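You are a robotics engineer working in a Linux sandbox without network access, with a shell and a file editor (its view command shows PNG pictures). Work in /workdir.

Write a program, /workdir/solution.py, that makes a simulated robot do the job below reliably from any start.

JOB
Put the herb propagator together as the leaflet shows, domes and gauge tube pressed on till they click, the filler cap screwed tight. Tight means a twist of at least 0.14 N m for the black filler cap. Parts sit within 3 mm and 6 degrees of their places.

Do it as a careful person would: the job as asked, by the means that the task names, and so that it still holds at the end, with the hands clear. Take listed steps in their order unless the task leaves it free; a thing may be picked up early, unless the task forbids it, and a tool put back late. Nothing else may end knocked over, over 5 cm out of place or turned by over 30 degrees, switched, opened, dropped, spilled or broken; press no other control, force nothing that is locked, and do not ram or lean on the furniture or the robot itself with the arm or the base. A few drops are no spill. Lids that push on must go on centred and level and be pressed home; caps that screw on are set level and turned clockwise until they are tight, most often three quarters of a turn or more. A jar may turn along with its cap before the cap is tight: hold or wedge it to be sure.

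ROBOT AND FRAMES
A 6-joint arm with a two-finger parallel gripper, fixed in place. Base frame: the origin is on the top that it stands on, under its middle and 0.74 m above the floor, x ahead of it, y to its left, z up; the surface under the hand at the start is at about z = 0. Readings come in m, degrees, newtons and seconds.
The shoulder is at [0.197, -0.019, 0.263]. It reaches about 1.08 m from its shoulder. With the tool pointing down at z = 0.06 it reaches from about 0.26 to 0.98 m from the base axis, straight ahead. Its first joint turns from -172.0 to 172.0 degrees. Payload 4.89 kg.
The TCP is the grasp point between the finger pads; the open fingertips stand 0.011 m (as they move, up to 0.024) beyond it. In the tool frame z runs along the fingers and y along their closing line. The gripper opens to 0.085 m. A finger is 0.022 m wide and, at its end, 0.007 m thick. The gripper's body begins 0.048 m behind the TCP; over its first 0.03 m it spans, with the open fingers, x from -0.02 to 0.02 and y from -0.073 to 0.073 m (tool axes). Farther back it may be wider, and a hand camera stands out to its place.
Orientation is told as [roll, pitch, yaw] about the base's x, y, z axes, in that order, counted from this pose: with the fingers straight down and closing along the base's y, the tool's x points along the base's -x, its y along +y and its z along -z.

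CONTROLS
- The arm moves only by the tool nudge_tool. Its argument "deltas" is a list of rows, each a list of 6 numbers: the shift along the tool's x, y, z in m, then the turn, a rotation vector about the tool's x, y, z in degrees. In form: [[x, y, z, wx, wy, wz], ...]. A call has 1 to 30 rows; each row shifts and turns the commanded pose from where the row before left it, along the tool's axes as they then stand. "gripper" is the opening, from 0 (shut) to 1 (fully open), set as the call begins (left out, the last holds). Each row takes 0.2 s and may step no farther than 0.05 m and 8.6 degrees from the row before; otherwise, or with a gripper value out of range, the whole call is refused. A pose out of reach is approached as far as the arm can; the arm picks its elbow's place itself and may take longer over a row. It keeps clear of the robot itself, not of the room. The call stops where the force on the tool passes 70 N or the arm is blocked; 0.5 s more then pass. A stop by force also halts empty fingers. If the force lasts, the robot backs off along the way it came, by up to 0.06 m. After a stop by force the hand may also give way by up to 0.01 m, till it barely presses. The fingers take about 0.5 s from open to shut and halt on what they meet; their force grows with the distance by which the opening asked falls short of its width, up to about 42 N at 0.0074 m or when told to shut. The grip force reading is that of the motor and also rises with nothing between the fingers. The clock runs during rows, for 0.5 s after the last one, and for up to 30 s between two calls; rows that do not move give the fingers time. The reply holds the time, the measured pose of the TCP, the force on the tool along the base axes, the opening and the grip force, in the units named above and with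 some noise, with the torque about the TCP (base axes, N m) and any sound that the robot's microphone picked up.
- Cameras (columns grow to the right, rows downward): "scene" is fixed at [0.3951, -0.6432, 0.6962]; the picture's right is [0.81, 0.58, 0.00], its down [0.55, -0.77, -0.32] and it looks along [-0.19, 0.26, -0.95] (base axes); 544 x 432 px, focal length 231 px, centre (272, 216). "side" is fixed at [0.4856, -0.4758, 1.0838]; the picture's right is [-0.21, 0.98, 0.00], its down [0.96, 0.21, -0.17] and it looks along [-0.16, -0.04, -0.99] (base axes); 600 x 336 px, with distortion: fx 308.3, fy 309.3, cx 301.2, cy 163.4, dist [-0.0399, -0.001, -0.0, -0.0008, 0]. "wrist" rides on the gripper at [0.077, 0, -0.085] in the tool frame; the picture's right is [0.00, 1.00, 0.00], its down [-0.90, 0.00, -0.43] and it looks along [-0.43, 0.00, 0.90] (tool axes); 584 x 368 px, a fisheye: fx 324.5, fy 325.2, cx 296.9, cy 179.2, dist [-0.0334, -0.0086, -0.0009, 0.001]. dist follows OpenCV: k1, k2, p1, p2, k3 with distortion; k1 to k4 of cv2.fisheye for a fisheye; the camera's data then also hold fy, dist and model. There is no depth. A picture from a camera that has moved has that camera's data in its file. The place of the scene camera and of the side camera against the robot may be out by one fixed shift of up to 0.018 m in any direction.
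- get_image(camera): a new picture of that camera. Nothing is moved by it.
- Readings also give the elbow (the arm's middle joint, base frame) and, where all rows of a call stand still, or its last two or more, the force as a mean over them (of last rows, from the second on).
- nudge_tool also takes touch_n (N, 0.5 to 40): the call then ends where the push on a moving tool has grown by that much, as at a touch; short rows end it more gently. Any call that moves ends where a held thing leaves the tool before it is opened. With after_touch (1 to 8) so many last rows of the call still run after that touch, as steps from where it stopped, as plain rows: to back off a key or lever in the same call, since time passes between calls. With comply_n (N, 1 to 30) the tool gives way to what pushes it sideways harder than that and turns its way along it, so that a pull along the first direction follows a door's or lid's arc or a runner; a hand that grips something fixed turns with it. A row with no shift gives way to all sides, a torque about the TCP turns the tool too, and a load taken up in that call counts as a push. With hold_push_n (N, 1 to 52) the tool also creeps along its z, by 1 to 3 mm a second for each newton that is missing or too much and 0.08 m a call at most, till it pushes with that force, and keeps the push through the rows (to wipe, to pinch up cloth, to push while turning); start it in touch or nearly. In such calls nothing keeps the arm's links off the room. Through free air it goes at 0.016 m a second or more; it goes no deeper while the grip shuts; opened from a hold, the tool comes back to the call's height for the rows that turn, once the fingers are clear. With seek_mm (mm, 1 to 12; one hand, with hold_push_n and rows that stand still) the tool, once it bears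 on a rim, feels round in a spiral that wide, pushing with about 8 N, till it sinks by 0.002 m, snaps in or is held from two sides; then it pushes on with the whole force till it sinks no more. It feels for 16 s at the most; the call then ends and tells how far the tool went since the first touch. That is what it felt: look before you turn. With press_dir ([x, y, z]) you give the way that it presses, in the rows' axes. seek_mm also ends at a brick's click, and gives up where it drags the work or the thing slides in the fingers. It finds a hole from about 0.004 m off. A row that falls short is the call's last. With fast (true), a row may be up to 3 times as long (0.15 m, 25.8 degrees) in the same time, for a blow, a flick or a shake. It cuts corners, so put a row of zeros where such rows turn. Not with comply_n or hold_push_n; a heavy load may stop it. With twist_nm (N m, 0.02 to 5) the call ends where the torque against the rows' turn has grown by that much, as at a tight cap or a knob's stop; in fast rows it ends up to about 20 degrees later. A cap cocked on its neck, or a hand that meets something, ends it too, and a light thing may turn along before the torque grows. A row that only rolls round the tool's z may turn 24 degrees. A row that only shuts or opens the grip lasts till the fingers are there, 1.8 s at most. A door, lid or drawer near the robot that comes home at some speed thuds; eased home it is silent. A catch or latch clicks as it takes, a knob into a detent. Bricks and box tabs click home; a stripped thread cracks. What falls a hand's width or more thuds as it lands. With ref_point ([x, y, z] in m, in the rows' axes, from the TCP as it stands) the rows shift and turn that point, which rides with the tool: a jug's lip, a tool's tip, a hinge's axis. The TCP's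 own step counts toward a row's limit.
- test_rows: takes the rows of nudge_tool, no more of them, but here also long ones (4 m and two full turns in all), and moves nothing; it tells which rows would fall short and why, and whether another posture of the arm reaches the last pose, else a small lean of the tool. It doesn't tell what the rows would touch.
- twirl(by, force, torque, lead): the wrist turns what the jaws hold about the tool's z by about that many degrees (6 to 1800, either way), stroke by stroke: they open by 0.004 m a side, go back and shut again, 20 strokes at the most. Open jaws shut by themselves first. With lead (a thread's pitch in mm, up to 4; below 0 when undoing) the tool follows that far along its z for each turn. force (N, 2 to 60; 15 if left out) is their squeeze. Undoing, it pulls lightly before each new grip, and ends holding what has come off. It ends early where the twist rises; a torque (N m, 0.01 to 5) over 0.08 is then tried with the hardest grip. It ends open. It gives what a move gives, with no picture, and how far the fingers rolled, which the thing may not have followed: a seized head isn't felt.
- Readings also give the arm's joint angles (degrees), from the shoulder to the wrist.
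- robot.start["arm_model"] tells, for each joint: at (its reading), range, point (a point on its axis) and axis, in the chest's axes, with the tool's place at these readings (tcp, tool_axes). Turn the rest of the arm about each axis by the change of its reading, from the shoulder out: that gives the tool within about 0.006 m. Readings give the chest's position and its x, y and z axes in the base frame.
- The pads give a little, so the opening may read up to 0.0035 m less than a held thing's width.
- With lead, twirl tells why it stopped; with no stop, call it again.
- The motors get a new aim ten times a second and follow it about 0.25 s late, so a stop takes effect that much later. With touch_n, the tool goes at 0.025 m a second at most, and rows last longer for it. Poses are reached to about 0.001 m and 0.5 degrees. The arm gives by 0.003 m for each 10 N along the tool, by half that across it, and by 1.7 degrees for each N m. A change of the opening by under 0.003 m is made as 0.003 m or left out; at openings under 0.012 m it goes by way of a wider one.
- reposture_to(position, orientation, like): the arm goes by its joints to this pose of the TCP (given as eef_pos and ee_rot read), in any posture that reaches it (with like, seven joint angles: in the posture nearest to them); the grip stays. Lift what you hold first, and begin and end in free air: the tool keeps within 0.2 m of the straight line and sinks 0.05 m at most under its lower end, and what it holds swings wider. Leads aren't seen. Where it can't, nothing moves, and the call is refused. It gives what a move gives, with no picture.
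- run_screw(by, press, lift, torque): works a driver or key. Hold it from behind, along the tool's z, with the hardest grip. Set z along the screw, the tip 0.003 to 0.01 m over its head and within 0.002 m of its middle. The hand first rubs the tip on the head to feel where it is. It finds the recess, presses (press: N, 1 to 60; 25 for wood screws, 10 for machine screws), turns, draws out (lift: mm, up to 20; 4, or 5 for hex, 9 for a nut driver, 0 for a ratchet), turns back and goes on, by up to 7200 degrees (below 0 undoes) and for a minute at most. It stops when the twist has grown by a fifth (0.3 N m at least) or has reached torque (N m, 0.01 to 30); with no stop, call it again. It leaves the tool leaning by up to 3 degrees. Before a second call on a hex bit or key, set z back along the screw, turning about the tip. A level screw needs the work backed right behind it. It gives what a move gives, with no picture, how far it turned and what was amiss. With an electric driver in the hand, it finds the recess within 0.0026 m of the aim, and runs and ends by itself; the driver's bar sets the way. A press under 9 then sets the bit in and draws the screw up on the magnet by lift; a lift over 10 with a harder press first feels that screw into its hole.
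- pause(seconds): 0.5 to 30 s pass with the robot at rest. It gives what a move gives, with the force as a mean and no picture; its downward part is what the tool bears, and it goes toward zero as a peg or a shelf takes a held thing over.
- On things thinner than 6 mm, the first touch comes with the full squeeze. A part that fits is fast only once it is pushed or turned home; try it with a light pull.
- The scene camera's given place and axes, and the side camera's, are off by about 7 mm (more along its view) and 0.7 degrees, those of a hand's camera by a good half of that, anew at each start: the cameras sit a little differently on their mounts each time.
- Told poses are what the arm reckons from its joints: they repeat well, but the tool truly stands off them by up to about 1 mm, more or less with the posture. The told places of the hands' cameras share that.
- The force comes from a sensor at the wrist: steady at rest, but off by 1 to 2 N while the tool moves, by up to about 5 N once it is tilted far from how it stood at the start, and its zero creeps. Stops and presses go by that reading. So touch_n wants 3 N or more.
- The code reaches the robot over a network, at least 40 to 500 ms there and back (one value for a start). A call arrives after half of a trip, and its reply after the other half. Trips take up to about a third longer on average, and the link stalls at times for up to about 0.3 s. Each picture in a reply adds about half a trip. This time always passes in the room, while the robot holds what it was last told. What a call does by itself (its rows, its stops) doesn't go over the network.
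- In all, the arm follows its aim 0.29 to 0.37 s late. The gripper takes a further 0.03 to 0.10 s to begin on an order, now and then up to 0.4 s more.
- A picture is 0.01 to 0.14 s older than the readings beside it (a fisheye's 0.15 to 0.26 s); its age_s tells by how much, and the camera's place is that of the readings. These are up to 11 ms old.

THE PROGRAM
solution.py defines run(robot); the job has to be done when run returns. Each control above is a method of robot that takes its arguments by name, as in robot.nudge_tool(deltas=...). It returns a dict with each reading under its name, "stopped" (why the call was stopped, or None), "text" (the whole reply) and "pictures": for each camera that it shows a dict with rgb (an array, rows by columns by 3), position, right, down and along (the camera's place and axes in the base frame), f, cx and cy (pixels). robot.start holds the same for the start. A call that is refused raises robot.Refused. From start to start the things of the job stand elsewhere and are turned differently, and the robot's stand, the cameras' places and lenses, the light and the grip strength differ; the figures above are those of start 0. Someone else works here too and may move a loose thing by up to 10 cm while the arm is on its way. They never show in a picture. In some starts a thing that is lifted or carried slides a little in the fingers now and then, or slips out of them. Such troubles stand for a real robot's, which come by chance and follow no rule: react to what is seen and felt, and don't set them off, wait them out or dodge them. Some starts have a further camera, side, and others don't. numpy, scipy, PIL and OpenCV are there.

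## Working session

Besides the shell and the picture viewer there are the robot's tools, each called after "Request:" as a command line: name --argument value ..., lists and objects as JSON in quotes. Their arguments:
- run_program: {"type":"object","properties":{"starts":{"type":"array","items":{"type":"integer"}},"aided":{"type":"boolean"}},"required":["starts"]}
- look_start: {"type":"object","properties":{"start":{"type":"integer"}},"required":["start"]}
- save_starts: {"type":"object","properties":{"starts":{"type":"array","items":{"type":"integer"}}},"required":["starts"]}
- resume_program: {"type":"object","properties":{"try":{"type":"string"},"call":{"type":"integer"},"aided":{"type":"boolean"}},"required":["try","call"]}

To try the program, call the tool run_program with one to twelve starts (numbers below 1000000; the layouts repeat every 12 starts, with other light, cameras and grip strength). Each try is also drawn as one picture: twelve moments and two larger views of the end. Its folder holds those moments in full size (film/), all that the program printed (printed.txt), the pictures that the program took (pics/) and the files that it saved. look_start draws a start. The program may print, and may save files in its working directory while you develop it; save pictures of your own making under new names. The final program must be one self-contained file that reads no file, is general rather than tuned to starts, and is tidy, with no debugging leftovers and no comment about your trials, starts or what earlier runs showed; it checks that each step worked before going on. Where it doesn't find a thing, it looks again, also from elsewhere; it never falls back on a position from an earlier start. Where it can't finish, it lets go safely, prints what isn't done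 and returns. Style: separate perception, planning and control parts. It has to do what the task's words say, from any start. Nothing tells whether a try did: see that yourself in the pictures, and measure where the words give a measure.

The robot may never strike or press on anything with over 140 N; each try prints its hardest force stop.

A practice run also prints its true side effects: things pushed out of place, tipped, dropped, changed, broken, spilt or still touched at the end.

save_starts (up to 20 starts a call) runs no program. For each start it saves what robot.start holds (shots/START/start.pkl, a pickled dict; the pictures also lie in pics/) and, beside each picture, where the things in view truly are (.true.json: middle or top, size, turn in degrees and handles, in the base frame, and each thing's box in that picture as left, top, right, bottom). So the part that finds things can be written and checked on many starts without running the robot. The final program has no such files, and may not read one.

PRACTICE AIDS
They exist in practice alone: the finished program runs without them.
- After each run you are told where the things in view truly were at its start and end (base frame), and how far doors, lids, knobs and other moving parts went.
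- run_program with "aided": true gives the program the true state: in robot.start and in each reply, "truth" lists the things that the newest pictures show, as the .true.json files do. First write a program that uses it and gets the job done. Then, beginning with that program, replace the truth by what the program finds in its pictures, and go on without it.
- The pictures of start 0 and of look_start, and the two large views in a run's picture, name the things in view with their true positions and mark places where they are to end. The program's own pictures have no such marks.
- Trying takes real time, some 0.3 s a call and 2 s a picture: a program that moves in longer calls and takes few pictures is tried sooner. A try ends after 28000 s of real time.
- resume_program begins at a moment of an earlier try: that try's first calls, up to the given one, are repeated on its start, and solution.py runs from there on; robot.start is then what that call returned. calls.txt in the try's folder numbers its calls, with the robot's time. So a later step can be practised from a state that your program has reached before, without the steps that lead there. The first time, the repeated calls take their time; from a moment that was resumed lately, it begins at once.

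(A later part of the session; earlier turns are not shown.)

```bash
cd /workdir && cat src/1_geometry.py src/2_models.py
```

```text
"""Assembles the herb propagator in the order of its leaflet.

The wick bar and the float go into the trough, the deck goes over them, then follow the gauge tube, the
filler cap, the three pots and their domes. Every part is found with the hand camera, measured again in
the fingers, set in by touch and checked in a picture before the next one is fetched.

Lengths are in metres and angles in degrees; a pose is a 4 x 4 matrix in the base frame.
"""
from dataclasses import dataclass, field, replace
from functools import cached_property, lru_cache
from itertools import chain, islice, product

import cv2
import numpy as np
from scipy.spatial.transform import Rotation

MM = 0.001


class Trouble(Exception):
    """A step did not go as planned."""


# ======================================================================================================
# Geometry
# ======================================================================================================

def shift(x=0.0, y=0.0, z=0.0):
    pose = np.eye(4)
    pose[:3, 3] = x, y, z
    return pose


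def turn(x=0.0, y=0.0, z=0.0):
    """The pose that turns by this rotation vector."""
    pose = np.eye(4)
    pose[:3, :3] = cv2.Rodrigues(np.radians([x, y, z]))[0]
    return pose


def inverse(pose):
    return np.linalg.inv(pose)


def carry(pose, points):
    return np.asarray(points) @ pose[:3, :3].T + pose[:3, 3]


def difference(start, end):
    """The shift and the rotation vector from one pose to another, in the axes of the first."""
    step = inverse(start) @ end
    return np.r_[step[:3, 3], Rotation.from_matrix(step[:3, :3]).as_rotvec(degrees=True)]


def displacement(step):
    return shift(*step[:3]) @ turn(*step[3:])


def separation(start, end):
    """The distance and the angle between two poses."""
    step = difference(start, end)
    return np.linalg.norm(step[:3]), np.linalg.norm(step[3:])


def heading(vector):
    return np.degrees(np.arctan2(vector[1], vector[0]))


def lean(pose):
    """The angle between a pose's z axis and the vertical."""
    return np.degrees(np.arccos(np.clip(pose[2, 2], -1, 1)))


def unit(vectors):
    return vectors / np.maximum(np.linalg.norm(vectors, axis=-1, keepdims=True), 1e-12)


def segment(start, end, spacing):
    """Evenly spread points along a line, and its direction at each."""
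    start, end = np.asarray(start, float), np.asarray(end, float)
    count = max(1, int(np.linalg.norm(end - start) / spacing))
    share = (np.arange(count)[:, None] + 0.5) / count
    return start + share * (end - start), np.tile(unit(end - start), (count, 1))


class Block:
    """A box between two corners, given in millimetres."""

    def __init__(self, low, high, frame=np.eye(4)):
        self.half = (np.array(high) - low) * MM / 2
        self.frame = frame @ shift(*(np.array(high) + low) * MM / 2)
        self.corners = carry(self.frame, np.array(list(product((-1, 1), repeat=3))) * self.half)
        ticks = [np.linspace(-h, h, 2 + int(h / 0.012)) for h in self.half]
        self.surface = carry(self.frame, np.array(list(product(*ticks))))

    def distance(self, points):
        excess = np.abs((points - self.frame[:3, 3]) @ self.frame[:3, :3]) - self.half
        return np.linalg.norm(np.maximum(excess, 0), axis=-1) + np.minimum(excess.max(-1), 0)

    def outline(self, eye):
        """The edges of the top face, and those against the background unless the top faces the eye."""
        eye = carry(inverse(self.frame), eye)
        for along, first, second in ((0, 1, 2), (1, 0, 2), (2, 0, 1)):
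            for one, two in product((-1, 1), repeat=2):
                seen = one * eye[first] > self.half[first], two * eye[second] > self.half[second]
                if eye[2] > self.half[2]:
                    wanted = second == 2 and two == 1
                else:
                    wanted = seen[0] != seen[1]
                if wanted:
                    middle, reach = np.zeros(3), np.zeros(3)
                    middle[[first, second]] = one * self.half[first], two * self.half[second]
                    reach[along] = 0.85 * self.half[along]
                    spacing = min(0.007, reach[along] / 5)
                    yield segment(*carry(self.frame, [middle - reach, middle + reach]), spacing)


class Lathe:
    """A solid turned about a vertical axis at x, from a counter-clockwise section (r, z) in millimetres."""

    def __init__(self, section, x=0.0):
        self.section = np.array(section) * MM
        self.centre = np.array([x * MM, 0, 0])
        self.sides = np.roll(self.section, -1, 0) - self.section
        self.normals = unit(self.sides[:, ::-1] * (1, -1))
        self.corners = np.concatenate([self.circle(r, z, 16)[0] for r, z in self.section if r])
        self.surface = np.concatenate([self.circle(r, z, 8)[0] for r, z in self.section if r])

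    def circle(self, radius, height, count):
        angles = np.arange(count) * 2 * np.pi / count
        outward = np.stack([np.cos(angles), np.sin(angles), np.zeros(count)], 1)
        return self.centre + outward * radius + (0, 0, height), outward

    def distance(self, points):
        flat = np.stack([np.hypot(points[..., 0] - self.centre[0], points[..., 1]), points[..., 2]], -1)
        offset = flat[..., None, :] - self.section
        share = np.clip((offset * self.sides).sum(-1) / (self.sides ** 2).sum(-1), 0, 1)
        gaps = np.linalg.norm(offset - share[..., None] * self.sides, axis=-1)
        on_axis = (self.section[:, 0] == 0) & (self.sides[:, 0] == 0)
        spans = (offset[..., 1] >= 0) != (offset[..., 1] >= self.sides[:, 1])
        crossed = spans & ((offset * self.normals).sum(-1) * self.normals[:, 0] < 0)
        return gaps[..., ~on_axis].min(-1) * np.where(crossed.sum(-1) % 2, -1, 1)

    def outline(self, eye):
        """The arcs and lines along which the surface turns away from the eye."""
        for index, (radius, height) in enumerate(self.section):
            if radius:
                points, outward = self.circle(radius, height, int(np.clip(radius / 0.0006, 16, 44)))
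                sight = unit(eye - points)
                flat = np.stack([(sight * outward).sum(1), sight[:, 2]], 1)
                before, after = flat @ self.normals[index - 1], flat @ self.normals[index]
                wanted = (before * after < 0) & (np.minimum(abs(before), abs(after)) > 0.03)
                yield points[wanted], np.cross((0, 0, 1), outward[wanted])
            (across, up), (out, rise) = self.normals[index], self.sides[index]
            sight = eye - self.centre
            if radius and across > 0.1 and abs(rise) > 4 * MM:
                cosine = (radius - up / across * (sight[2] - height)) / np.hypot(*sight[:2])
                for sign in (-1, 1) if abs(cosine) < 0.92 else ():
                    angle = np.arctan2(sight[1], sight[0]) + sign * np.arccos(cosine)
                    way = np.array([np.cos(angle), np.sin(angle), 0])
                    foot = self.centre + radius * way + (0, 0, height)
                    yield segment(foot, foot + out * way + (0, 0, rise), 3.5 * MM)


def disc(radius, low, high, x=0.0):
    return Lathe([(0, low), (radius, low), (radius, high), (0, high)], x)


def ring(inner, outer, low, high, x=0.0):
    return Lathe([(inner, low), (outer, low), (outer, high), (inner, high)], x)


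# ======================================================================================================
# Models of the kit and of the robot
# ======================================================================================================

WOOD, PALE, DARK, GREEN, BLUE, YELLOW, ORANGE, RED, HIDDEN = range(9)
TOOL_DOWN = turn(y=180)


@dataclass(eq=False)
class Shape:
    """What is known of one kind of thing, in its own frame: z up, the origin under its middle."""
    solids: list                                    # what the hand can meet and the eye cannot see through
    paint: list = ()                                # (convex solid, its colours), the key colour first
    edges: list = ()                                # solids whose outline shows sharply
    bands: list = ()                                # (radius, height) of dark lines round the axis
    spin: int = 1                                   # in how many ways it looks alike about z; 0 if round
    rests: list = field(default_factory=list)       # other turns in which it can lie still

    @cached_property
    def corners(self):
        return np.concatenate([solid.corners for solid in self.solids])

    @cached_property
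    def middle(self):
        return (self.corners.min(0) + self.corners.max(0)) / 2

    @cached_property
    def radius(self):
        return np.linalg.norm(self.corners - self.middle, axis=1).max()

    @cached_property
    def surface(self):
        return np.concatenate([solid.surface for solid in self.solids])

    @cached_property
    def likenesses(self):
        """The turns about z that leave it unchanged."""
        count = self.spin or 24
        return [turn(z=360 * index / count) for index in range(count)]

    def resting(self, attitude, x, y, floor=0.0):
        """Its pose when it lies in this attitude with its middle over (x, y)."""
        middle = carry(attitude, self.middle)
        return shift(x - middle[0], y - middle[1], floor - carry(attitude, self.corners)[:, 2].min()) @ attitude


@dataclass(eq=False)
class Thing:
    name: str
    shape: Shape
    pose: np.ndarray = None

    @property
    def middle(self):
        return carry(self.pose, self.shape.middle)

    def distance(self, points, within=0.06):
        """The signed distance of points from it; only a lower bound where they are further than within."""
        gaps = np.linalg.norm(points - self.middle, axis=-1) - self.shape.radius
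        near = gaps < within
        if near.any():
            local = carry(inverse(self.pose), points[near])
            gaps[near] = np.min([solid.distance(local) for solid in self.shape.solids], 0)
        return gaps


RING_PLACES = {ORANGE: -100.5, YELLOW: -28.5, BLUE: 43.5}
COLLAR_PLACE, NECK_PLACE = 106.5, -140.0


def trough_shape():
    body, neck = Block((-175, -52.5, 0), (175, 52.5, 56.6)), ring(10.8, 14, 56.6, 70.2, NECK_PLACE)
    walls = [Block((-175, -52.5, 0), (175, 52.5, 5)), Block((-175, -52.5, 0), (-110, 52.5, 56.6)),
             Block((166, -52.5, 0), (175, 52.5, 56.6)), Block((159, -52.5, 0), (175, 52.5, 46)),
             Block((-175, 43, 0), (175, 52.5, 56.6)), Block((-175, 36.5, 0), (175, 52.5, 46)),
             Block((-175, -52.5, 0), (175, -43, 56.6)), Block((-175, -52.5, 0), (175, -36.5, 46))]
    return Shape(walls + [neck], [(body, (GREEN,)), (neck, ())], [body, neck])


def deck_shape():
    plate, collar = Block((-137, -42.5, 0), (137, 42.5, 5.6)), ring(6, 8.8, 5.6, 16, COLLAR_PLACE)
    rings = {colour: ring(24.1, 27.6, 5.6, 19, x) for colour, x in RING_PLACES.items()}
    paint = [(plate, (PALE,))] + [(solid, (colour,)) for colour, solid in rings.items()]
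    paint += [(disc(23, 19, 19.1, x), ()) for x in RING_PLACES.values()]
    return Shape([plate, collar, *rings.values()], paint, [plate, *rings.values()])


def wick_shape():
    bar = Block((-95, -17, 0), (95, 17, 18.5))
    felt = Block((-95, -16.4, 18), (95, 16.4, 18.4))
    return Shape([bar], [(felt, (PALE,)), (bar, (DARK,))], [felt], spin=2)


def float_shape():
    body, stem = disc(14.8, 0, 14.8), disc(2.9, 14.8, 66)
    return Shape([body, stem], [(body, (RED,)), (stem, (RED, ORANGE))], [body, stem], spin=0, rests=[turn(y=103)])


def tube_shape():
    body = Lathe([(0, 0), (12.3, 0), (12.3, 46), (9.2, 50), (0, 50)])
    return Shape([body], [(body, (PALE, DARK))], [body], [(12.4, 22.5), (12.4, 42.5)], spin=0, rests=[turn(y=90)])


def cap_shape():
    body = disc(17.8, 0, 16)
    return Shape([body], [(body, (DARK,))], [body], spin=0, rests=[turn(y=90)])


def pot_shape(colour):
    cone = Lathe([(0, 0), (17.7, 0), (24.3, 40.4), (0, 40.4)])
    band, soil = ring(25.4, 28, 40.4, 52.4), disc(25.4, 40.4, 45)
    paint = [(cone, (colour,)), (band, (colour,)), (disc(23, 52.4, 52.5), (DARK, PALE, GREEN))]
    return Shape([cone, band, soil, disc(13, 45, 66)], paint, [cone, band], spin=0, rests=[turn(y=75.4)])


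def dome_shape():
    body = Lathe([(0, 0), (23, 0), (27.8, 5.7), (26.3, 37), (6, 51), (0, 51)])
    knob = Lathe([(0, 51), (6.8, 51), (6.8, 60.3), (6.2, 62), (0, 62)])
    return Shape([body, knob], [(body, (PALE,)), (knob, (GREEN,))], [body, knob], spin=0, rests=[turn(y=93)])


def leaflet_shape():
    """The easel, with its origin under the middle of the sheet's foot and x toward the reader."""
    sheet = Block((-305, -210, -3), (0, 210, 0), turn(y=60))
    back = [Block((-195, -210, 0), (-75, 210, 130)), Block((-195, -210, 0), (-130, 210, 230))]
    return Shape([sheet] + back, [(sheet, ())], [sheet])


def leaflet_marks():
    """Points on and round the sheet's lower end, with the materials that show there."""
    def on_sheet(places):
        return carry(turn(y=60), [(-up * MM, along * MM, 0) for up, along in places])

    width = range(-200, 201, 20)
    return [(on_sheet(product((10,), width)), (PALE,)),
            (on_sheet(product((30, 60, 90, 120), width)), (PALE, GREEN, DARK)),
            (on_sheet([(65, -160), (55, -130), (35, -75), (25, -45), *product((30, 47, 64), (14, 36))]), (GREEN,)),
            (np.array([(0.01, along * MM, 0) for along in width]), (WOOD,)),
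            (on_sheet(product((5, 15, 25, 35), (-222, 222))), (WOOD,))]


def stand_shape():
    plate, pedestal = Block((-128, -218, 68), (153, 133, 102)), disc(115, 0, 70)
    column = Lathe([(0, 100), (80, 100), (65, 160), (65, 340), (0, 340)], 60)
    return Shape([plate, pedestal, column])


TROUGH, DECK, WICK, FLOAT = trough_shape(), deck_shape(), wick_shape(), float_shape()
TUBE, CAP, DOME, LEAFLET = tube_shape(), cap_shape(), dome_shape(), leaflet_shape()
POTS = {colour: pot_shape(colour) for colour in RING_PLACES}
WALL = Shape([Block((-260, -1000, 0), (-210, 1000, 1000))])         # in the easel's frame, which backs onto it
STAND = [Thing("stand", stand_shape(), np.eye(4)), Thing("pole", Shape([disc(26, 100, 1000)]), shift(-0.08, -0.167))]

FULL_OPENING = 0.085
CAMERA_IN_TOOL = shift(0.077, 0, -0.085) @ turn(y=-25.5) @ turn(z=90)


def fingertip(opening):
    """How far the fingertips stand beyond the TCP."""
    return np.sqrt(0.0575 ** 2 - (opening / 2 - 0.0057) ** 2) - 0.033


@lru_cache(maxsize=None)
def hand_balls(opening):
    """Balls (x, y, z, radius) that fill the gripper, in the tool frame."""
    half, tip = opening / 2, fingertip(opening)
    swing = np.arcsin(0.037 / 0.0575) - np.arcsin((half - 0.0057) / 0.0575) - np.radians(11)
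    knuckle, heel = (half + 0.0075, tip - 0.0445), (half + 0.0255, tip - 0.051)
    driver = (0.0306 + 0.032 * np.cos(swing), -0.0835 + 0.032 * np.sin(swing))
    links = [((half + 0.004, tip - 0.004), (half + 0.004, tip - 0.034), 0.007, 0.004),
             ((half + 0.001, tip - 0.001), (half + 0.007, tip - 0.001), 0.010, 0.001),
             ((half + 0.008, tip - 0.014), (half + 0.010, tip - 0.036), 0.006, 0.005),
             (knuckle, heel, 0.007, 0.007), (heel, driver, 0.007, 0.008), (knuckle, (0.0132, -0.0775), 0.013, 0.007)]
    balls = []
    for start, end, breadth, radius in links:
        for y, z in np.linspace(start, end, 2 + int(np.hypot(*np.subtract(end, start)) / 0.009)):
            balls += [(x, side * y, z, radius) for x in (-breadth, 0, breadth) for side in (-1, 1)]
    return np.array(balls)


WRIST_BALLS = np.array([(0, 0, -0.103, 0.042), (0, 0, -0.14, 0.045), (0, 0, -0.185, 0.048),
                        (0.085, 0, -0.092, 0.024), (0.055, 0, -0.105, 0.015)]
                       + [(-0.04, y, z, 0.02) for y in (-0.01, 0.01) for z in (-0.072, -0.105)])
```

```bash
cd /workdir && cat src/3_perception.py
```

```text
# ======================================================================================================
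# Perception
# ======================================================================================================

# Each material spans a line, from pale to deep, in the plane of log(R / G) and log(G / B).
HUES = {WOOD: ((0.135, 0.18), (0.27, 0.48)), PALE: ((-0.07, -0.08), (0.05, 0.07)),
        GREEN: ((-0.12, 0.09), (-0.65, 0.4)), BLUE: ((-0.22, -0.17), (-0.6, -0.35)),
        YELLOW: ((0.16, 0.44), (0.28, 1.6)), ORANGE: ((0.36, 0.28), (0.7, 1.3)), RED: ((0.5, 0.12), (1.4, 0.7))}
WOOD_HUE = np.float32([0.18, 0.25])
PLAN_PIXEL, PLAN_REACH = 0.002, 0.8
MOUNT_SPREAD = (0.004, 0.004, 0.005, 0.4, 0.4, 0.3)


def classify_colours(rgb):
    """Names the material at each pixel, with the wooden top as the reference for cast and brightness."""
    log = np.log(cv2.GaussianBlur(rgb.astype(np.float32), (0, 0), 0.7) + 8)
    hue, light = log[..., :2] - log[..., 1:], log.mean(2)
    woody = (hue[..., 0] > 0.08) & (hue[..., 0] < 0.32) & (hue[..., 1] > np.maximum(0.13, 0.9 * hue[..., 0]))
    woody &= light > 4.55
    wood, level = (np.median(hue[woody], 0), np.median(light[woody])) if woody.mean() > 0.02 else (WOOD_HUE, 5.0)
    white = (wood - WOOD_HUE) / 2
    for radius in (0.09, 0.05):
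        near = (np.linalg.norm(hue - white, axis=2) < radius) & (light > level - 0.2)
        white = (hue[near].sum(0) + 200 * white) / (near.sum() + 200)
    hue = np.float32((hue - white) * np.clip(np.linalg.norm(WOOD_HUE) / np.linalg.norm(wood - white), 0.85, 1.2))
    gaps = []
    for pale, deep in np.float32(list(HUES.values())):
        share = np.clip((hue - pale) @ (deep - pale) / ((deep - pale) ** 2).sum(), 0, 1)
        gaps.append(((hue - pale - share[..., None] * (deep - pale)) ** 2).sum(2))
    labels = np.uint8(list(HUES))[np.argmin(gaps, 0)]
    # Sheen bleaches the wood, so grey is told from it by the warmth of the wood nearby.
    warmth = hue @ unit(WOOD_HUE)
    plain = (labels == WOOD) | (labels == PALE)
    bare = np.float32(plain & (warmth > 0.1))
    nearby = (cv2.blur(warmth * bare, (61, 61)) + 0.003) / (cv2.blur(bare, (61, 61)) + 0.01)
    labels[plain] = np.where(warmth > np.minimum(0.55 * nearby, 0.155), WOOD, PALE)[plain]
    labels[(labels == PALE) & (light < level - 0.3)] = DARK
    labels[plain & (light < level - 0.9)] = DARK
    return labels


class View:
    """A picture and the camera that took it. The camera's axes are right, down and along."""

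    def __init__(self, picture, mount=np.eye(4), opening=None):
        self.picture, self.mount, self.opening = picture, mount, opening
        self.height, self.width = picture["rgb"].shape[:2]
        self.told = shift(*picture["position"])
        axes = np.array([picture[name] for name in ("right", "down", "along")]).T
        self.told[:3, :3] = Rotation.from_matrix(axes).as_matrix()

    def remount(self, mount):
        self.mount = mount
        for derived in ("plan", "blind"):
            self.__dict__.pop(derived, None)

    @property
    def camera(self):
        return self.told @ self.mount

    @property
    def eye(self):
        return self.camera[:3, 3]

    def project(self, points):
        """The pixels of points; those behind the camera land far outside the picture."""
        x, y, z = np.moveaxis(carry(inverse(self.camera), points), -1, 0)
        lens, off_axis = self.picture.get("dist"), np.maximum(np.hypot(x, y), 1e-9)
        if self.picture.get("model") == "fisheye":
            angle = np.arctan2(off_axis, z)
            radius = angle * np.polyval([*lens[3::-1], 1], angle ** 2)
        else:
            radius = off_axis / np.maximum(z, 1e-6)
            if lens is not None:
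                radius = radius * np.polyval([lens[4], lens[1], lens[0], 1], np.minimum(radius, 2) ** 2)
        scale = np.where(z > 0.1 * off_axis, radius, 10) / off_axis
        focal = self.picture["f"], self.picture.get("fy", self.picture["f"])
        return np.stack([x * scale, y * scale], -1) * focal + (self.picture["cx"], self.picture["cy"])

    @cached_property
    def blind(self):
        """The pixels that show the fingers or the picture's border."""
        mask = np.ones((self.height, self.width), np.uint8)
        mask[3:-3, 3:-3] = 0
        if self.opening is not None:
            balls = hand_balls(round(self.opening, 3))
            centres = carry(self.told @ inverse(CAMERA_IN_TOOL), balls[:, :3])
            sizes = 1.3 * balls[:, 3] * self.picture["f"] / np.linalg.norm(centres - self.eye, axis=1) + 3
            for (column, row), size in zip(self.project(centres), sizes):
                cv2.circle(mask, (int(column), int(row)), int(size), 1, -1)
        return mask

    def shows(self, points):
        column, row = np.moveaxis(self.project(points).round().astype(int), -1, 0)
        return self.blind[row.clip(0, self.height - 1), column.clip(0, self.width - 1)] == 0

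    @cached_property
    def tones(self):
        lab = cv2.cvtColor(self.picture["rgb"].astype(np.float32) / 255, cv2.COLOR_RGB2Lab)
        return cv2.GaussianBlur(lab, (0, 0), 0.7) * np.float32([1, 2, 2])

    @cached_property
    def plan(self):
        return Plan(self)


class Plan:
    """A picture's materials, cast onto the table top as seen from the camera."""

    def __init__(self, view):
        self.eye = view.eye.copy()
        reach = min(PLAN_REACH, 2.6 * self.eye[2])
        self.origin = self.eye[:2] - reach
        ticks = np.arange(0, 2 * reach, PLAN_PIXEL)
        x, y = np.meshgrid(self.origin[0] + ticks, self.origin[1] + ticks)
        pixels = view.project(np.stack([x, y, 0 * x], -1)).astype(np.float32)
        labels = np.where(view.blind, HIDDEN, classify_colours(view.picture["rgb"])).astype(np.uint8)
        self.labels = cv2.remap(labels, pixels, None, cv2.INTER_NEAREST, borderValue=HIDDEN)

    def cast(self, points):
        """The plan's pixels behind points."""
        drop = self.eye[2] / np.maximum(self.eye[2] - points[..., 2:], 0.12 * self.eye[2])
        return (self.eye[:2] + (points[..., :2] - self.eye[:2]) * drop - self.origin) / PLAN_PIXEL

    def at(self, labels, points):
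        """The materials that are seen at a table of points."""
        return cv2.remap(labels, np.float32(self.cast(points)), None, cv2.INTER_NEAREST, borderValue=HIDDEN)

    def place(self, pixel, height):
        """The point at this height that is seen against a pixel of the plan."""
        ground = self.origin + np.asarray(pixel) * PLAN_PIXEL
        return ground + (self.eye[:2] - ground) * height / self.eye[2]

    def without(self, things):
        """The materials, with all that these things cover marked as hidden."""
        labels = self.labels.copy()
        for thing in things:
            for solid in [solid for solid, _ in thing.shape.paint] or thing.shape.solids:
                hull = cv2.convexHull(self.cast(carry(thing.pose, solid.corners)).round().astype(np.int32))
                cv2.fillConvexPoly(labels, hull, HIDDEN)
                cv2.polylines(labels, [hull], True, HIDDEN, 3)
        return labels


def sights_of(views, known):
    """Each view's plan, and its materials where no known thing covers them."""
    return [(view.plan, view.plan.without(known)) for view in views]


def window(labels, low, size):
    """A part of a plan, hidden where it runs over the border."""
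    move = np.float32([[1, 0, -low[0]], [0, 1, -low[1]]])
    return cv2.warpAffine(labels, move, tuple(map(int, size)), flags=cv2.INTER_NEAREST, borderValue=HIDDEN)


def match_colours(plan, labels, shape, pose, reach):
    """Slides the shape's coloured silhouette over the plan. Returns the best agreement (0 to 1) and pose."""
    stride = 1 + int(shape.radius / 0.07)
    pieces = [(carry(pose, solid.corners), colours) for solid, colours in shape.paint]
    height = pieces[0][0][:, 2].mean()
    pieces.sort(key=lambda piece: piece[0][:, 2].mean())
    hulls = [plan.cast(corners) / stride for corners, _ in pieces]
    low = np.floor(np.min([hull.min(0) for hull in hulls], 0)) - 5
    size = (np.max([hull.max(0) for hull in hulls], 0) - low + 6).astype(int)
    groups = list({colours for _, colours in pieces})
    drawing = np.zeros(size[::-1], np.uint8)
    for hull, (_, colours) in zip(hulls, pieces):
        points = cv2.convexHull(((hull - low) * 8).round().astype(np.int32))
        cv2.fillConvexPoly(drawing, points, 1 + groups.index(colours), shift=3)
    body = np.uint8(drawing > 0)
    surround = cv2.dilate(body, np.ones((9, 9))) - cv2.dilate(body, np.ones((3, 3)))
    slack = int(reach / PLAN_PIXEL / stride) + 1
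    seen = window(labels, (low - slack) * stride, (size + 2 * slack) * stride)[::stride, ::stride]
    visible = np.float32(seen != HIDDEN)

    def share(values, mask, doubt):
        """The mean of the values under the mask; hidden pixels count a little, at the doubtful value."""
        mask = np.float32(mask)
        known = cv2.matchTemplate(visible, mask, cv2.TM_CCORR)
        unknown = 0.35 * (mask.sum() - known)
        return (cv2.matchTemplate(np.float32(values), mask, cv2.TM_CCORR) + doubt * unknown) / (known + unknown)

    masks = [(colours, drawing == 1 + index) for index, colours in enumerate(groups) if colours]
    masks = [(colours, mask) for colours, mask in masks if mask.sum() > 3]
    inside = np.average([share(np.isin(seen, colours), mask, 0.0) for colours, mask in masks], 0,
                        [mask.sum() ** 0.25 for _, mask in masks])
    apart = np.where(seen == WOOD, 1.0, 0.5) * ~np.isin(seen, (*shape.paint[0][1], HIDDEN))
    scores = inside * share(apart, surround, 0.6)
    row, column = np.unravel_index(scores.argmax(), scores.shape)
    offset = (np.array([column, row]) - slack) * stride * PLAN_PIXEL * (1 - height / plan.eye[2])
    return float(scores[row, column]), shift(*offset) @ pose


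def match_turned(plan, labels, shape, attitude, place, reach, floor=0.0):
    """The best match of a shape that lies near a place, over all its headings."""
    if shape.spin == 0 and lean(attitude) < 1:
        _, pose = match_colours(plan, labels, shape, shape.resting(attitude, *place, floor), reach)
        return match_colours(plan, labels, shape, pose, 0.3 * shape.radius)
    step = 10 if shape.radius > 0.07 else 15
    best = max((match_colours(plan, labels, shape, shape.resting(turn(z=angle) @ attitude, *place, floor), reach)
                for angle in range(0, 360 // max(shape.spin, 1), step)), key=lambda match: match[0])
    for angle in (step / 2, step / 4, step / 8):
        centre = shift(*carry(best[1], shape.middle))
        turned = [centre @ turn(z=sign * angle) @ inverse(centre) @ best[1] for sign in (-1, 0, 1)]
        best = max((match_colours(plan, labels, shape, pose, 0.15 * shape.radius) for pose in turned),
                   key=lambda match: match[0])
    return best


def colour_spots(plan, labels, shape, count):
    """Places where the shape's key colour stands out in a patch of about its size."""
    solid, colours = shape.paint[0]
    spread = np.sqrt(np.prod(np.ptp(solid.corners, axis=0)[:2])) / PLAN_PIXEL / 2 / 2.5
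    mask = cv2.resize(np.float32(labels == colours[0]), None, fx=0.5, fy=0.5, interpolation=cv2.INTER_AREA)
    strength = cv2.GaussianBlur(mask, (0, 0), spread) - cv2.GaussianBlur(mask, (0, 0), 2.2 * spread)
    peaks = np.argwhere((strength == cv2.dilate(strength, np.ones((int(3 * spread) | 1,) * 2))) & (strength > 0.05))
    peaks = peaks[np.argsort(-strength[tuple(peaks.T)])]
    height = solid.corners[:, 2].mean()
    return [plan.place(2 * peak[::-1] + 0.5, height) for peak in peaks[:count]]


def colour_agreement(sights, shape, pose):
    """How well the plans bear out a shape at a pose (0 to 1), the near and clear ones counting most."""
    points, scores, weights = carry(pose, shape.surface), [0.0], [1e-3]
    for plan, labels in sights:
        shown = np.mean(plan.at(labels, points[None]) != HIDDEN)
        if shown > 0.2:
            scores.append(match_colours(plan, labels, shape, pose, 0.006 + 0.03 * shape.radius)[0])
            weights.append(shown ** 2 / np.sum((plan.eye - points.mean(0)) ** 2))
    return np.average(scores, weights=weights)


def detect(sights, shape, attitude, near=None, reach=np.inf, floor=0.0):
    """Matches (agreement, pose) of a shape that lies in an attitude, the best first and one for each place."""
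    matches = []
    for plan, labels in sights:
        spots = colour_spots(plan, labels, shape, 20)
        spots = [spot for spot in spots if near is None or np.linalg.norm(spot - near[:2]) < reach + shape.radius]
        for spot in spots[:3 if shape.radius > 0.12 else 8]:
            score, pose = match_turned(plan, labels, shape, attitude, spot, 0.75 * shape.radius, floor)
            if score > 0.15:
                matches.append((colour_agreement(sights, shape, pose), pose))
    found = []
    for agreement, pose in sorted(matches, key=lambda match: -match[0]):
        middle = carry(pose, shape.middle)
        if all(np.linalg.norm(middle - carry(other, shape.middle)) > shape.radius for _, other in found):
            found.append((agreement, pose))
    return found


def detect_leaflet(sights):
    """The best match (agreement, pose) of the easel, whose foot is a straight pale edge on the wood."""
    poses = [np.eye(4)]
    for plan, labels in sights:
        border = np.uint8(labels == PALE) & cv2.dilate(np.uint8(labels == WOOD), np.ones((5, 5)))
        lines = cv2.HoughLinesP(border, 1, np.radians(0.5), 50, minLineLength=50, maxLineGap=10)
        for ends in () if lines is None else plan.origin + PLAN_PIXEL * lines.reshape(-1, 2, 2):
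            for side in (90, -90):
                foot = shift(*ends.mean(0)) @ turn(z=heading(ends[1] - ends[0]) + side)
                poses += [foot @ shift(y=along) for along in np.arange(-0.17, 0.17, 0.008)]
    poses, scores = np.array(poses), 1.0
    for marks, colours in leaflet_marks():
        points = np.einsum("pij,mj->pmi", poses[:, :3, :3], marks) + poses[:, None, :3, 3]
        seen = np.hstack([plan.at(labels, points) for plan, labels in sights])
        scores = scores * (np.isin(seen, colours).sum(1) + 0.1 * len(marks)) / ((seen != HIDDEN).sum(1) + 0.4 * len(marks))
    return scores.max() ** 0.5, poses[scores.argmax()]


def bareness(plans, spot, radius):
    """How much of the square round a spot the plans show to be the bare wooden top."""
    points = np.array([(*radius * np.array(offset) + spot[:2], 0) for offset in product(np.linspace(-0.8, 0.8, 7), repeat=2)])
    seen = np.array([plan.at(plan.labels, points[None])[0] for plan in plans])
    return (seen == WOOD).any(0).mean()


def in_sight(points, eye, things):
    """Which points no thing hides from the eye."""
    steps = np.r_[np.arange(1.5, 20, 1.5), np.arange(20, 100, 4), np.arange(100, 400, 12)] * MM
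    lengths = np.linalg.norm(eye - points, axis=1)
    rays = points[:, None] + np.minimum(steps, lengths[:, None])[..., None] * unit(eye - points)[:, None]
    free = np.ones(len(points), bool)
    for thing in things:
        free[free] = thing.distance(rays[free], 0.0).min(1, initial=1.0) > -0.4 * MM
    return free


class Trace:
    """How strongly a picture shows an edge at each offset across points of a thing's predicted outline."""
    STEP = 0.5

    def __init__(self, view, thing, others, reach):
        eye = carry(inverse(thing.pose), view.eye)
        lines = [line for solid in thing.shape.edges for line in solid.outline(eye)]
        edge_count = sum(len(points) for points, _ in lines)
        for radius, height in thing.shape.bands:
            points, outward = thing.shape.solids[0].circle(radius * MM, height * MM, 40)
            facing = (unit(eye - points) * outward).sum(1) > 0.25
            lines.append((points[facing], np.cross((0, 0, 1), outward[facing])))
        points = carry(thing.pose, np.concatenate([points for points, _ in lines]))
        ways = np.concatenate([ways for _, ways in lines]) @ thing.pose[:3, :3].T
        wanted = view.shows(points)
        wanted[wanted] = in_sight(points[wanted], view.eye, [thing] + [other for other in others if other is not thing])
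        self.points, self.is_band = points[wanted], (np.arange(len(points)) >= edge_count)[wanted]
        pixels = view.project(self.points)
        along = unit(view.project(self.points + 1e-4 * ways[wanted]) - pixels)
        across = along[:, ::-1] * (-1, 1)
        self.gradient = np.stack([((view.project(self.points + step) - pixels) * across).sum(1) / 1e-5
                                  for step in 1e-5 * np.eye(3)], 1)
        self.offsets = np.arange(-reach, reach + self.STEP, self.STEP)
        self.strength = np.zeros((len(pixels), len(self.offsets)))
        if len(pixels):
            self.measure(view, pixels, along, across)

    def measure(self, view, pixels, along, across):
        offsets = np.r_[self.offsets[0] - self.STEP * np.arange(4, 0, -1), self.offsets,
                        self.offsets[-1] + self.STEP * np.arange(1, 5)]
        grid = pixels[:, None] + offsets[:, None] * across[:, None]
        tones = np.mean([cv2.remap(view.tones, np.float32(grid + step * along[:, None]), None, cv2.INTER_CUBIC,
                                   borderMode=cv2.BORDER_REPLICATE) for step in (-2, -1, 0, 1, 2)], 0)
        steps = np.linalg.norm(tones[:, 6:-2] - tones[:, 2:-6], axis=2)
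        dips = np.maximum(np.minimum(tones[:, 8:, 0], tones[:, :-8, 0]) - tones[:, 4:-4, 0], 0)
        self.strength = np.where(self.is_band[:, None], 2 * dips, steps)

    def jacobian(self, frame):
        """How many pixels each point moves across its edge as the thing shifts and turns in this frame."""
        torque = np.cross(self.points - frame[:3, 3], self.gradient) * np.radians(1)
        return np.hstack([self.gradient @ frame[:3, :3], torque @ frame[:3, :3]])


def solve_edges(traces, jacobian, spread, used):
    """The step that lays the outlines onto the pictures' edges, and which of their points then meet one.

    spread is how far each unknown may be off, and used how far it has been moved already.
    """
    offsets, strength = traces[0].offsets, np.concatenate([trace.strength for trace in traces])
    votes = strength ** 2 / (strength ** 2 + 8.0 ** 2)
    rows, random = np.arange(len(strength)), np.random.default_rng(0)
    scaled, step = jacobian * spread, np.zeros(len(spread))
    used = used / np.maximum(spread, 1e-12)
    width = min(1.0, 0.6 * offsets[-1] / max(np.sqrt((scaled ** 2).sum(1).mean()), 1e-9))
    for narrowing in (1.0, 0.5, 0.25):
        trials = step + width * narrowing * np.vstack([0 * step, random.normal(size=(600, len(step)))])
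        columns = ((trials @ scaled.T - offsets[0]) / Trace.STEP).round().astype(int)
        gains = votes[rows, columns.clip(0, len(offsets) - 1)] * ((columns >= 0) & (columns < len(offsets)))
        step = trials[(gains.sum(1) - 0.004 * len(rows) * ((trials + used) ** 2).sum(1)).argmax()]
    before, peak, after = strength[:, :-2], strength[:, 1:-1], strength[:, 2:]
    is_peak = (peak >= before) & (peak > after) & (peak > 3.0)
    places = offsets[1:-1] + Trace.STEP * 0.5 * (before - after) / np.minimum(before - 2 * peak + after, -1e-6)
    for scale in (1.5, 1.0, 0.7, 0.5, 0.5):
        misses = places - (scaled @ step)[:, None]
        trust = is_peak * votes[:, 1:-1] / (1 + (misses / scale) ** 2) ** 2
        chosen = trust.argmax(1)
        miss, weight = misses[rows, chosen] * is_peak[rows, chosen], trust[rows, chosen]
        normal = scaled.T @ (scaled * weight[:, None]) + np.eye(len(step))
        step = step + np.linalg.solve(normal, scaled.T @ (weight * miss) - step - used)
    return step * spread, is_peak[rows, chosen] & (abs(miss) < 1.1)


@dataclass
class Group:
    """Things that move as one, and how far they may be off along and about the axes of a frame."""
    things: list
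    frame: np.ndarray
    spread: tuple


def fit_edges(views, groups, others, reaches, mount_spread=(0,) * 6):
    """Moves the groups, and if asked the camera on its mount, onto the edges that the views show.

    Each round searches a reach in pixels. Returns the share of the outlines in sight that met an edge.
    """
    spread = np.concatenate([group.spread for group in groups] + [mount_spread]).astype(float)
    used = np.zeros(len(spread))
    for reach in reaches:
        traces, blocks = [], []
        for view, (index, group) in product(views, enumerate(groups)):
            for thing in group.things:
                trace = Trace(view, thing, others, reach)
                block = np.zeros((len(trace.points), len(spread)))
                block[:, 6 * index:6 * index + 6] = trace.jacobian(group.frame)
                block[:, -6:] = -trace.jacobian(view.camera)
                traces.append(trace)
                blocks.append(block)
        if sum(map(len, blocks)) < 8:
            return 0.0
        step, agrees = solve_edges(traces, np.vstack(blocks), spread, used)
        used += step
        for index, group in enumerate(groups):
            move = group.frame @ displacement(step[6 * index:6 * index + 6]) @ inverse(group.frame)
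            group.frame = move @ group.frame
            for thing in group.things:
                thing.pose = move @ thing.pose
        for view in views:
            if any(mount_spread):
                view.remount(view.mount @ displacement(step[-6:]))
    return agrees.sum() / (len(agrees) + 4)


def on_level(shifted, turned):
    """The spread of a thing that can only slide and turn on what it stands on."""
    return shifted, shifted, 0, 0, 0, turned


class Scene:
    """Where everything stands, as far as the pictures have shown."""

    def __init__(self):
        self.mount = np.eye(4)                      # how the hand camera sits off its told place
        self.things = list(STAND)
        self.assembly = []                          # the trough and all that has been put into it
        self.plans = set()                          # what has been seen of the top

    def others(self, *things):
        return [other for other in self.things if other.pose is not None and other not in things]

    def fit(self, views, things, spread, frame=None, reaches=(14, 6, 3)):
        """Settles things that move as one onto their edges; returns the share of the outline that met one."""
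        group = Group(things, shift(*things[0].middle) if frame is None else frame, spread)
        return fit_edges(views, [group], self.others(), reaches)

    def calibrate(self, far, near, trough):
        """Finds how the camera sits on the hand, and which way the trough points, from views all round it."""
        results = []
        for pose in (trough.pose, trough.pose @ turn(z=180)):
            trough.pose = pose
            far[0].remount(self.mount)
            for views in (far, far + near, far + near):
                for view in views:
                    view.remount(far[0].mount)
                support = fit_edges(views, [Group([trough], trough.pose, on_level(0.006, 1))], self.others(),
                                    (16, 8, 3), MOUNT_SPREAD)
            results.append((support, trough.pose, far[0].mount))
        support, trough.pose, self.mount = max(results, key=lambda result: result[0])
        for view in far + near:
            view.remount(self.mount)
        return support

    def search(self, views, part, attitudes, reach=np.inf):
        """The best match (score, pose) of a part on the top, by its colours and then by its edges."""
        others = self.others(part, *self.assembly if part in self.assembly else ())
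        sights, best = sights_of(views, others), (0.0, None)
        self.plans.update(view.plan for view in views)
        near = part.middle if reach < np.inf else None
        for attitude in attitudes:
            matches = detect(sights, part.shape, attitude, near, reach)
            for agreement, pose in matches[:3]:
                if agreement < max(0.2, 0.6 * matches[0][0]):
                    break
                centre = shift(*carry(pose, part.shape.middle))
                has_ends = part.shape.spin == 1 or lean(attitude) > 45
                for end_for_end in (0, 180) if has_ends else (0,):
                    trial = Thing(part.name, part.shape, centre @ turn(z=end_for_end) @ inverse(centre) @ pose)
                    spread = on_level(0.005, min(8, 0.3 / part.shape.radius))
                    support = fit_edges(views, [Group([trial], centre, spread)], others, (14, 6, 3))
                    score = np.sqrt(support * colour_agreement(sights, part.shape, trial.pose))
                    best = max(best, (score, trial.pose), key=lambda match: match[0])
        return best

    def move_assembly(self, pose):
        move = pose @ inverse(self.assembly[0].pose)
        for thing in self.assembly:
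            thing.pose = move @ thing.pose
```

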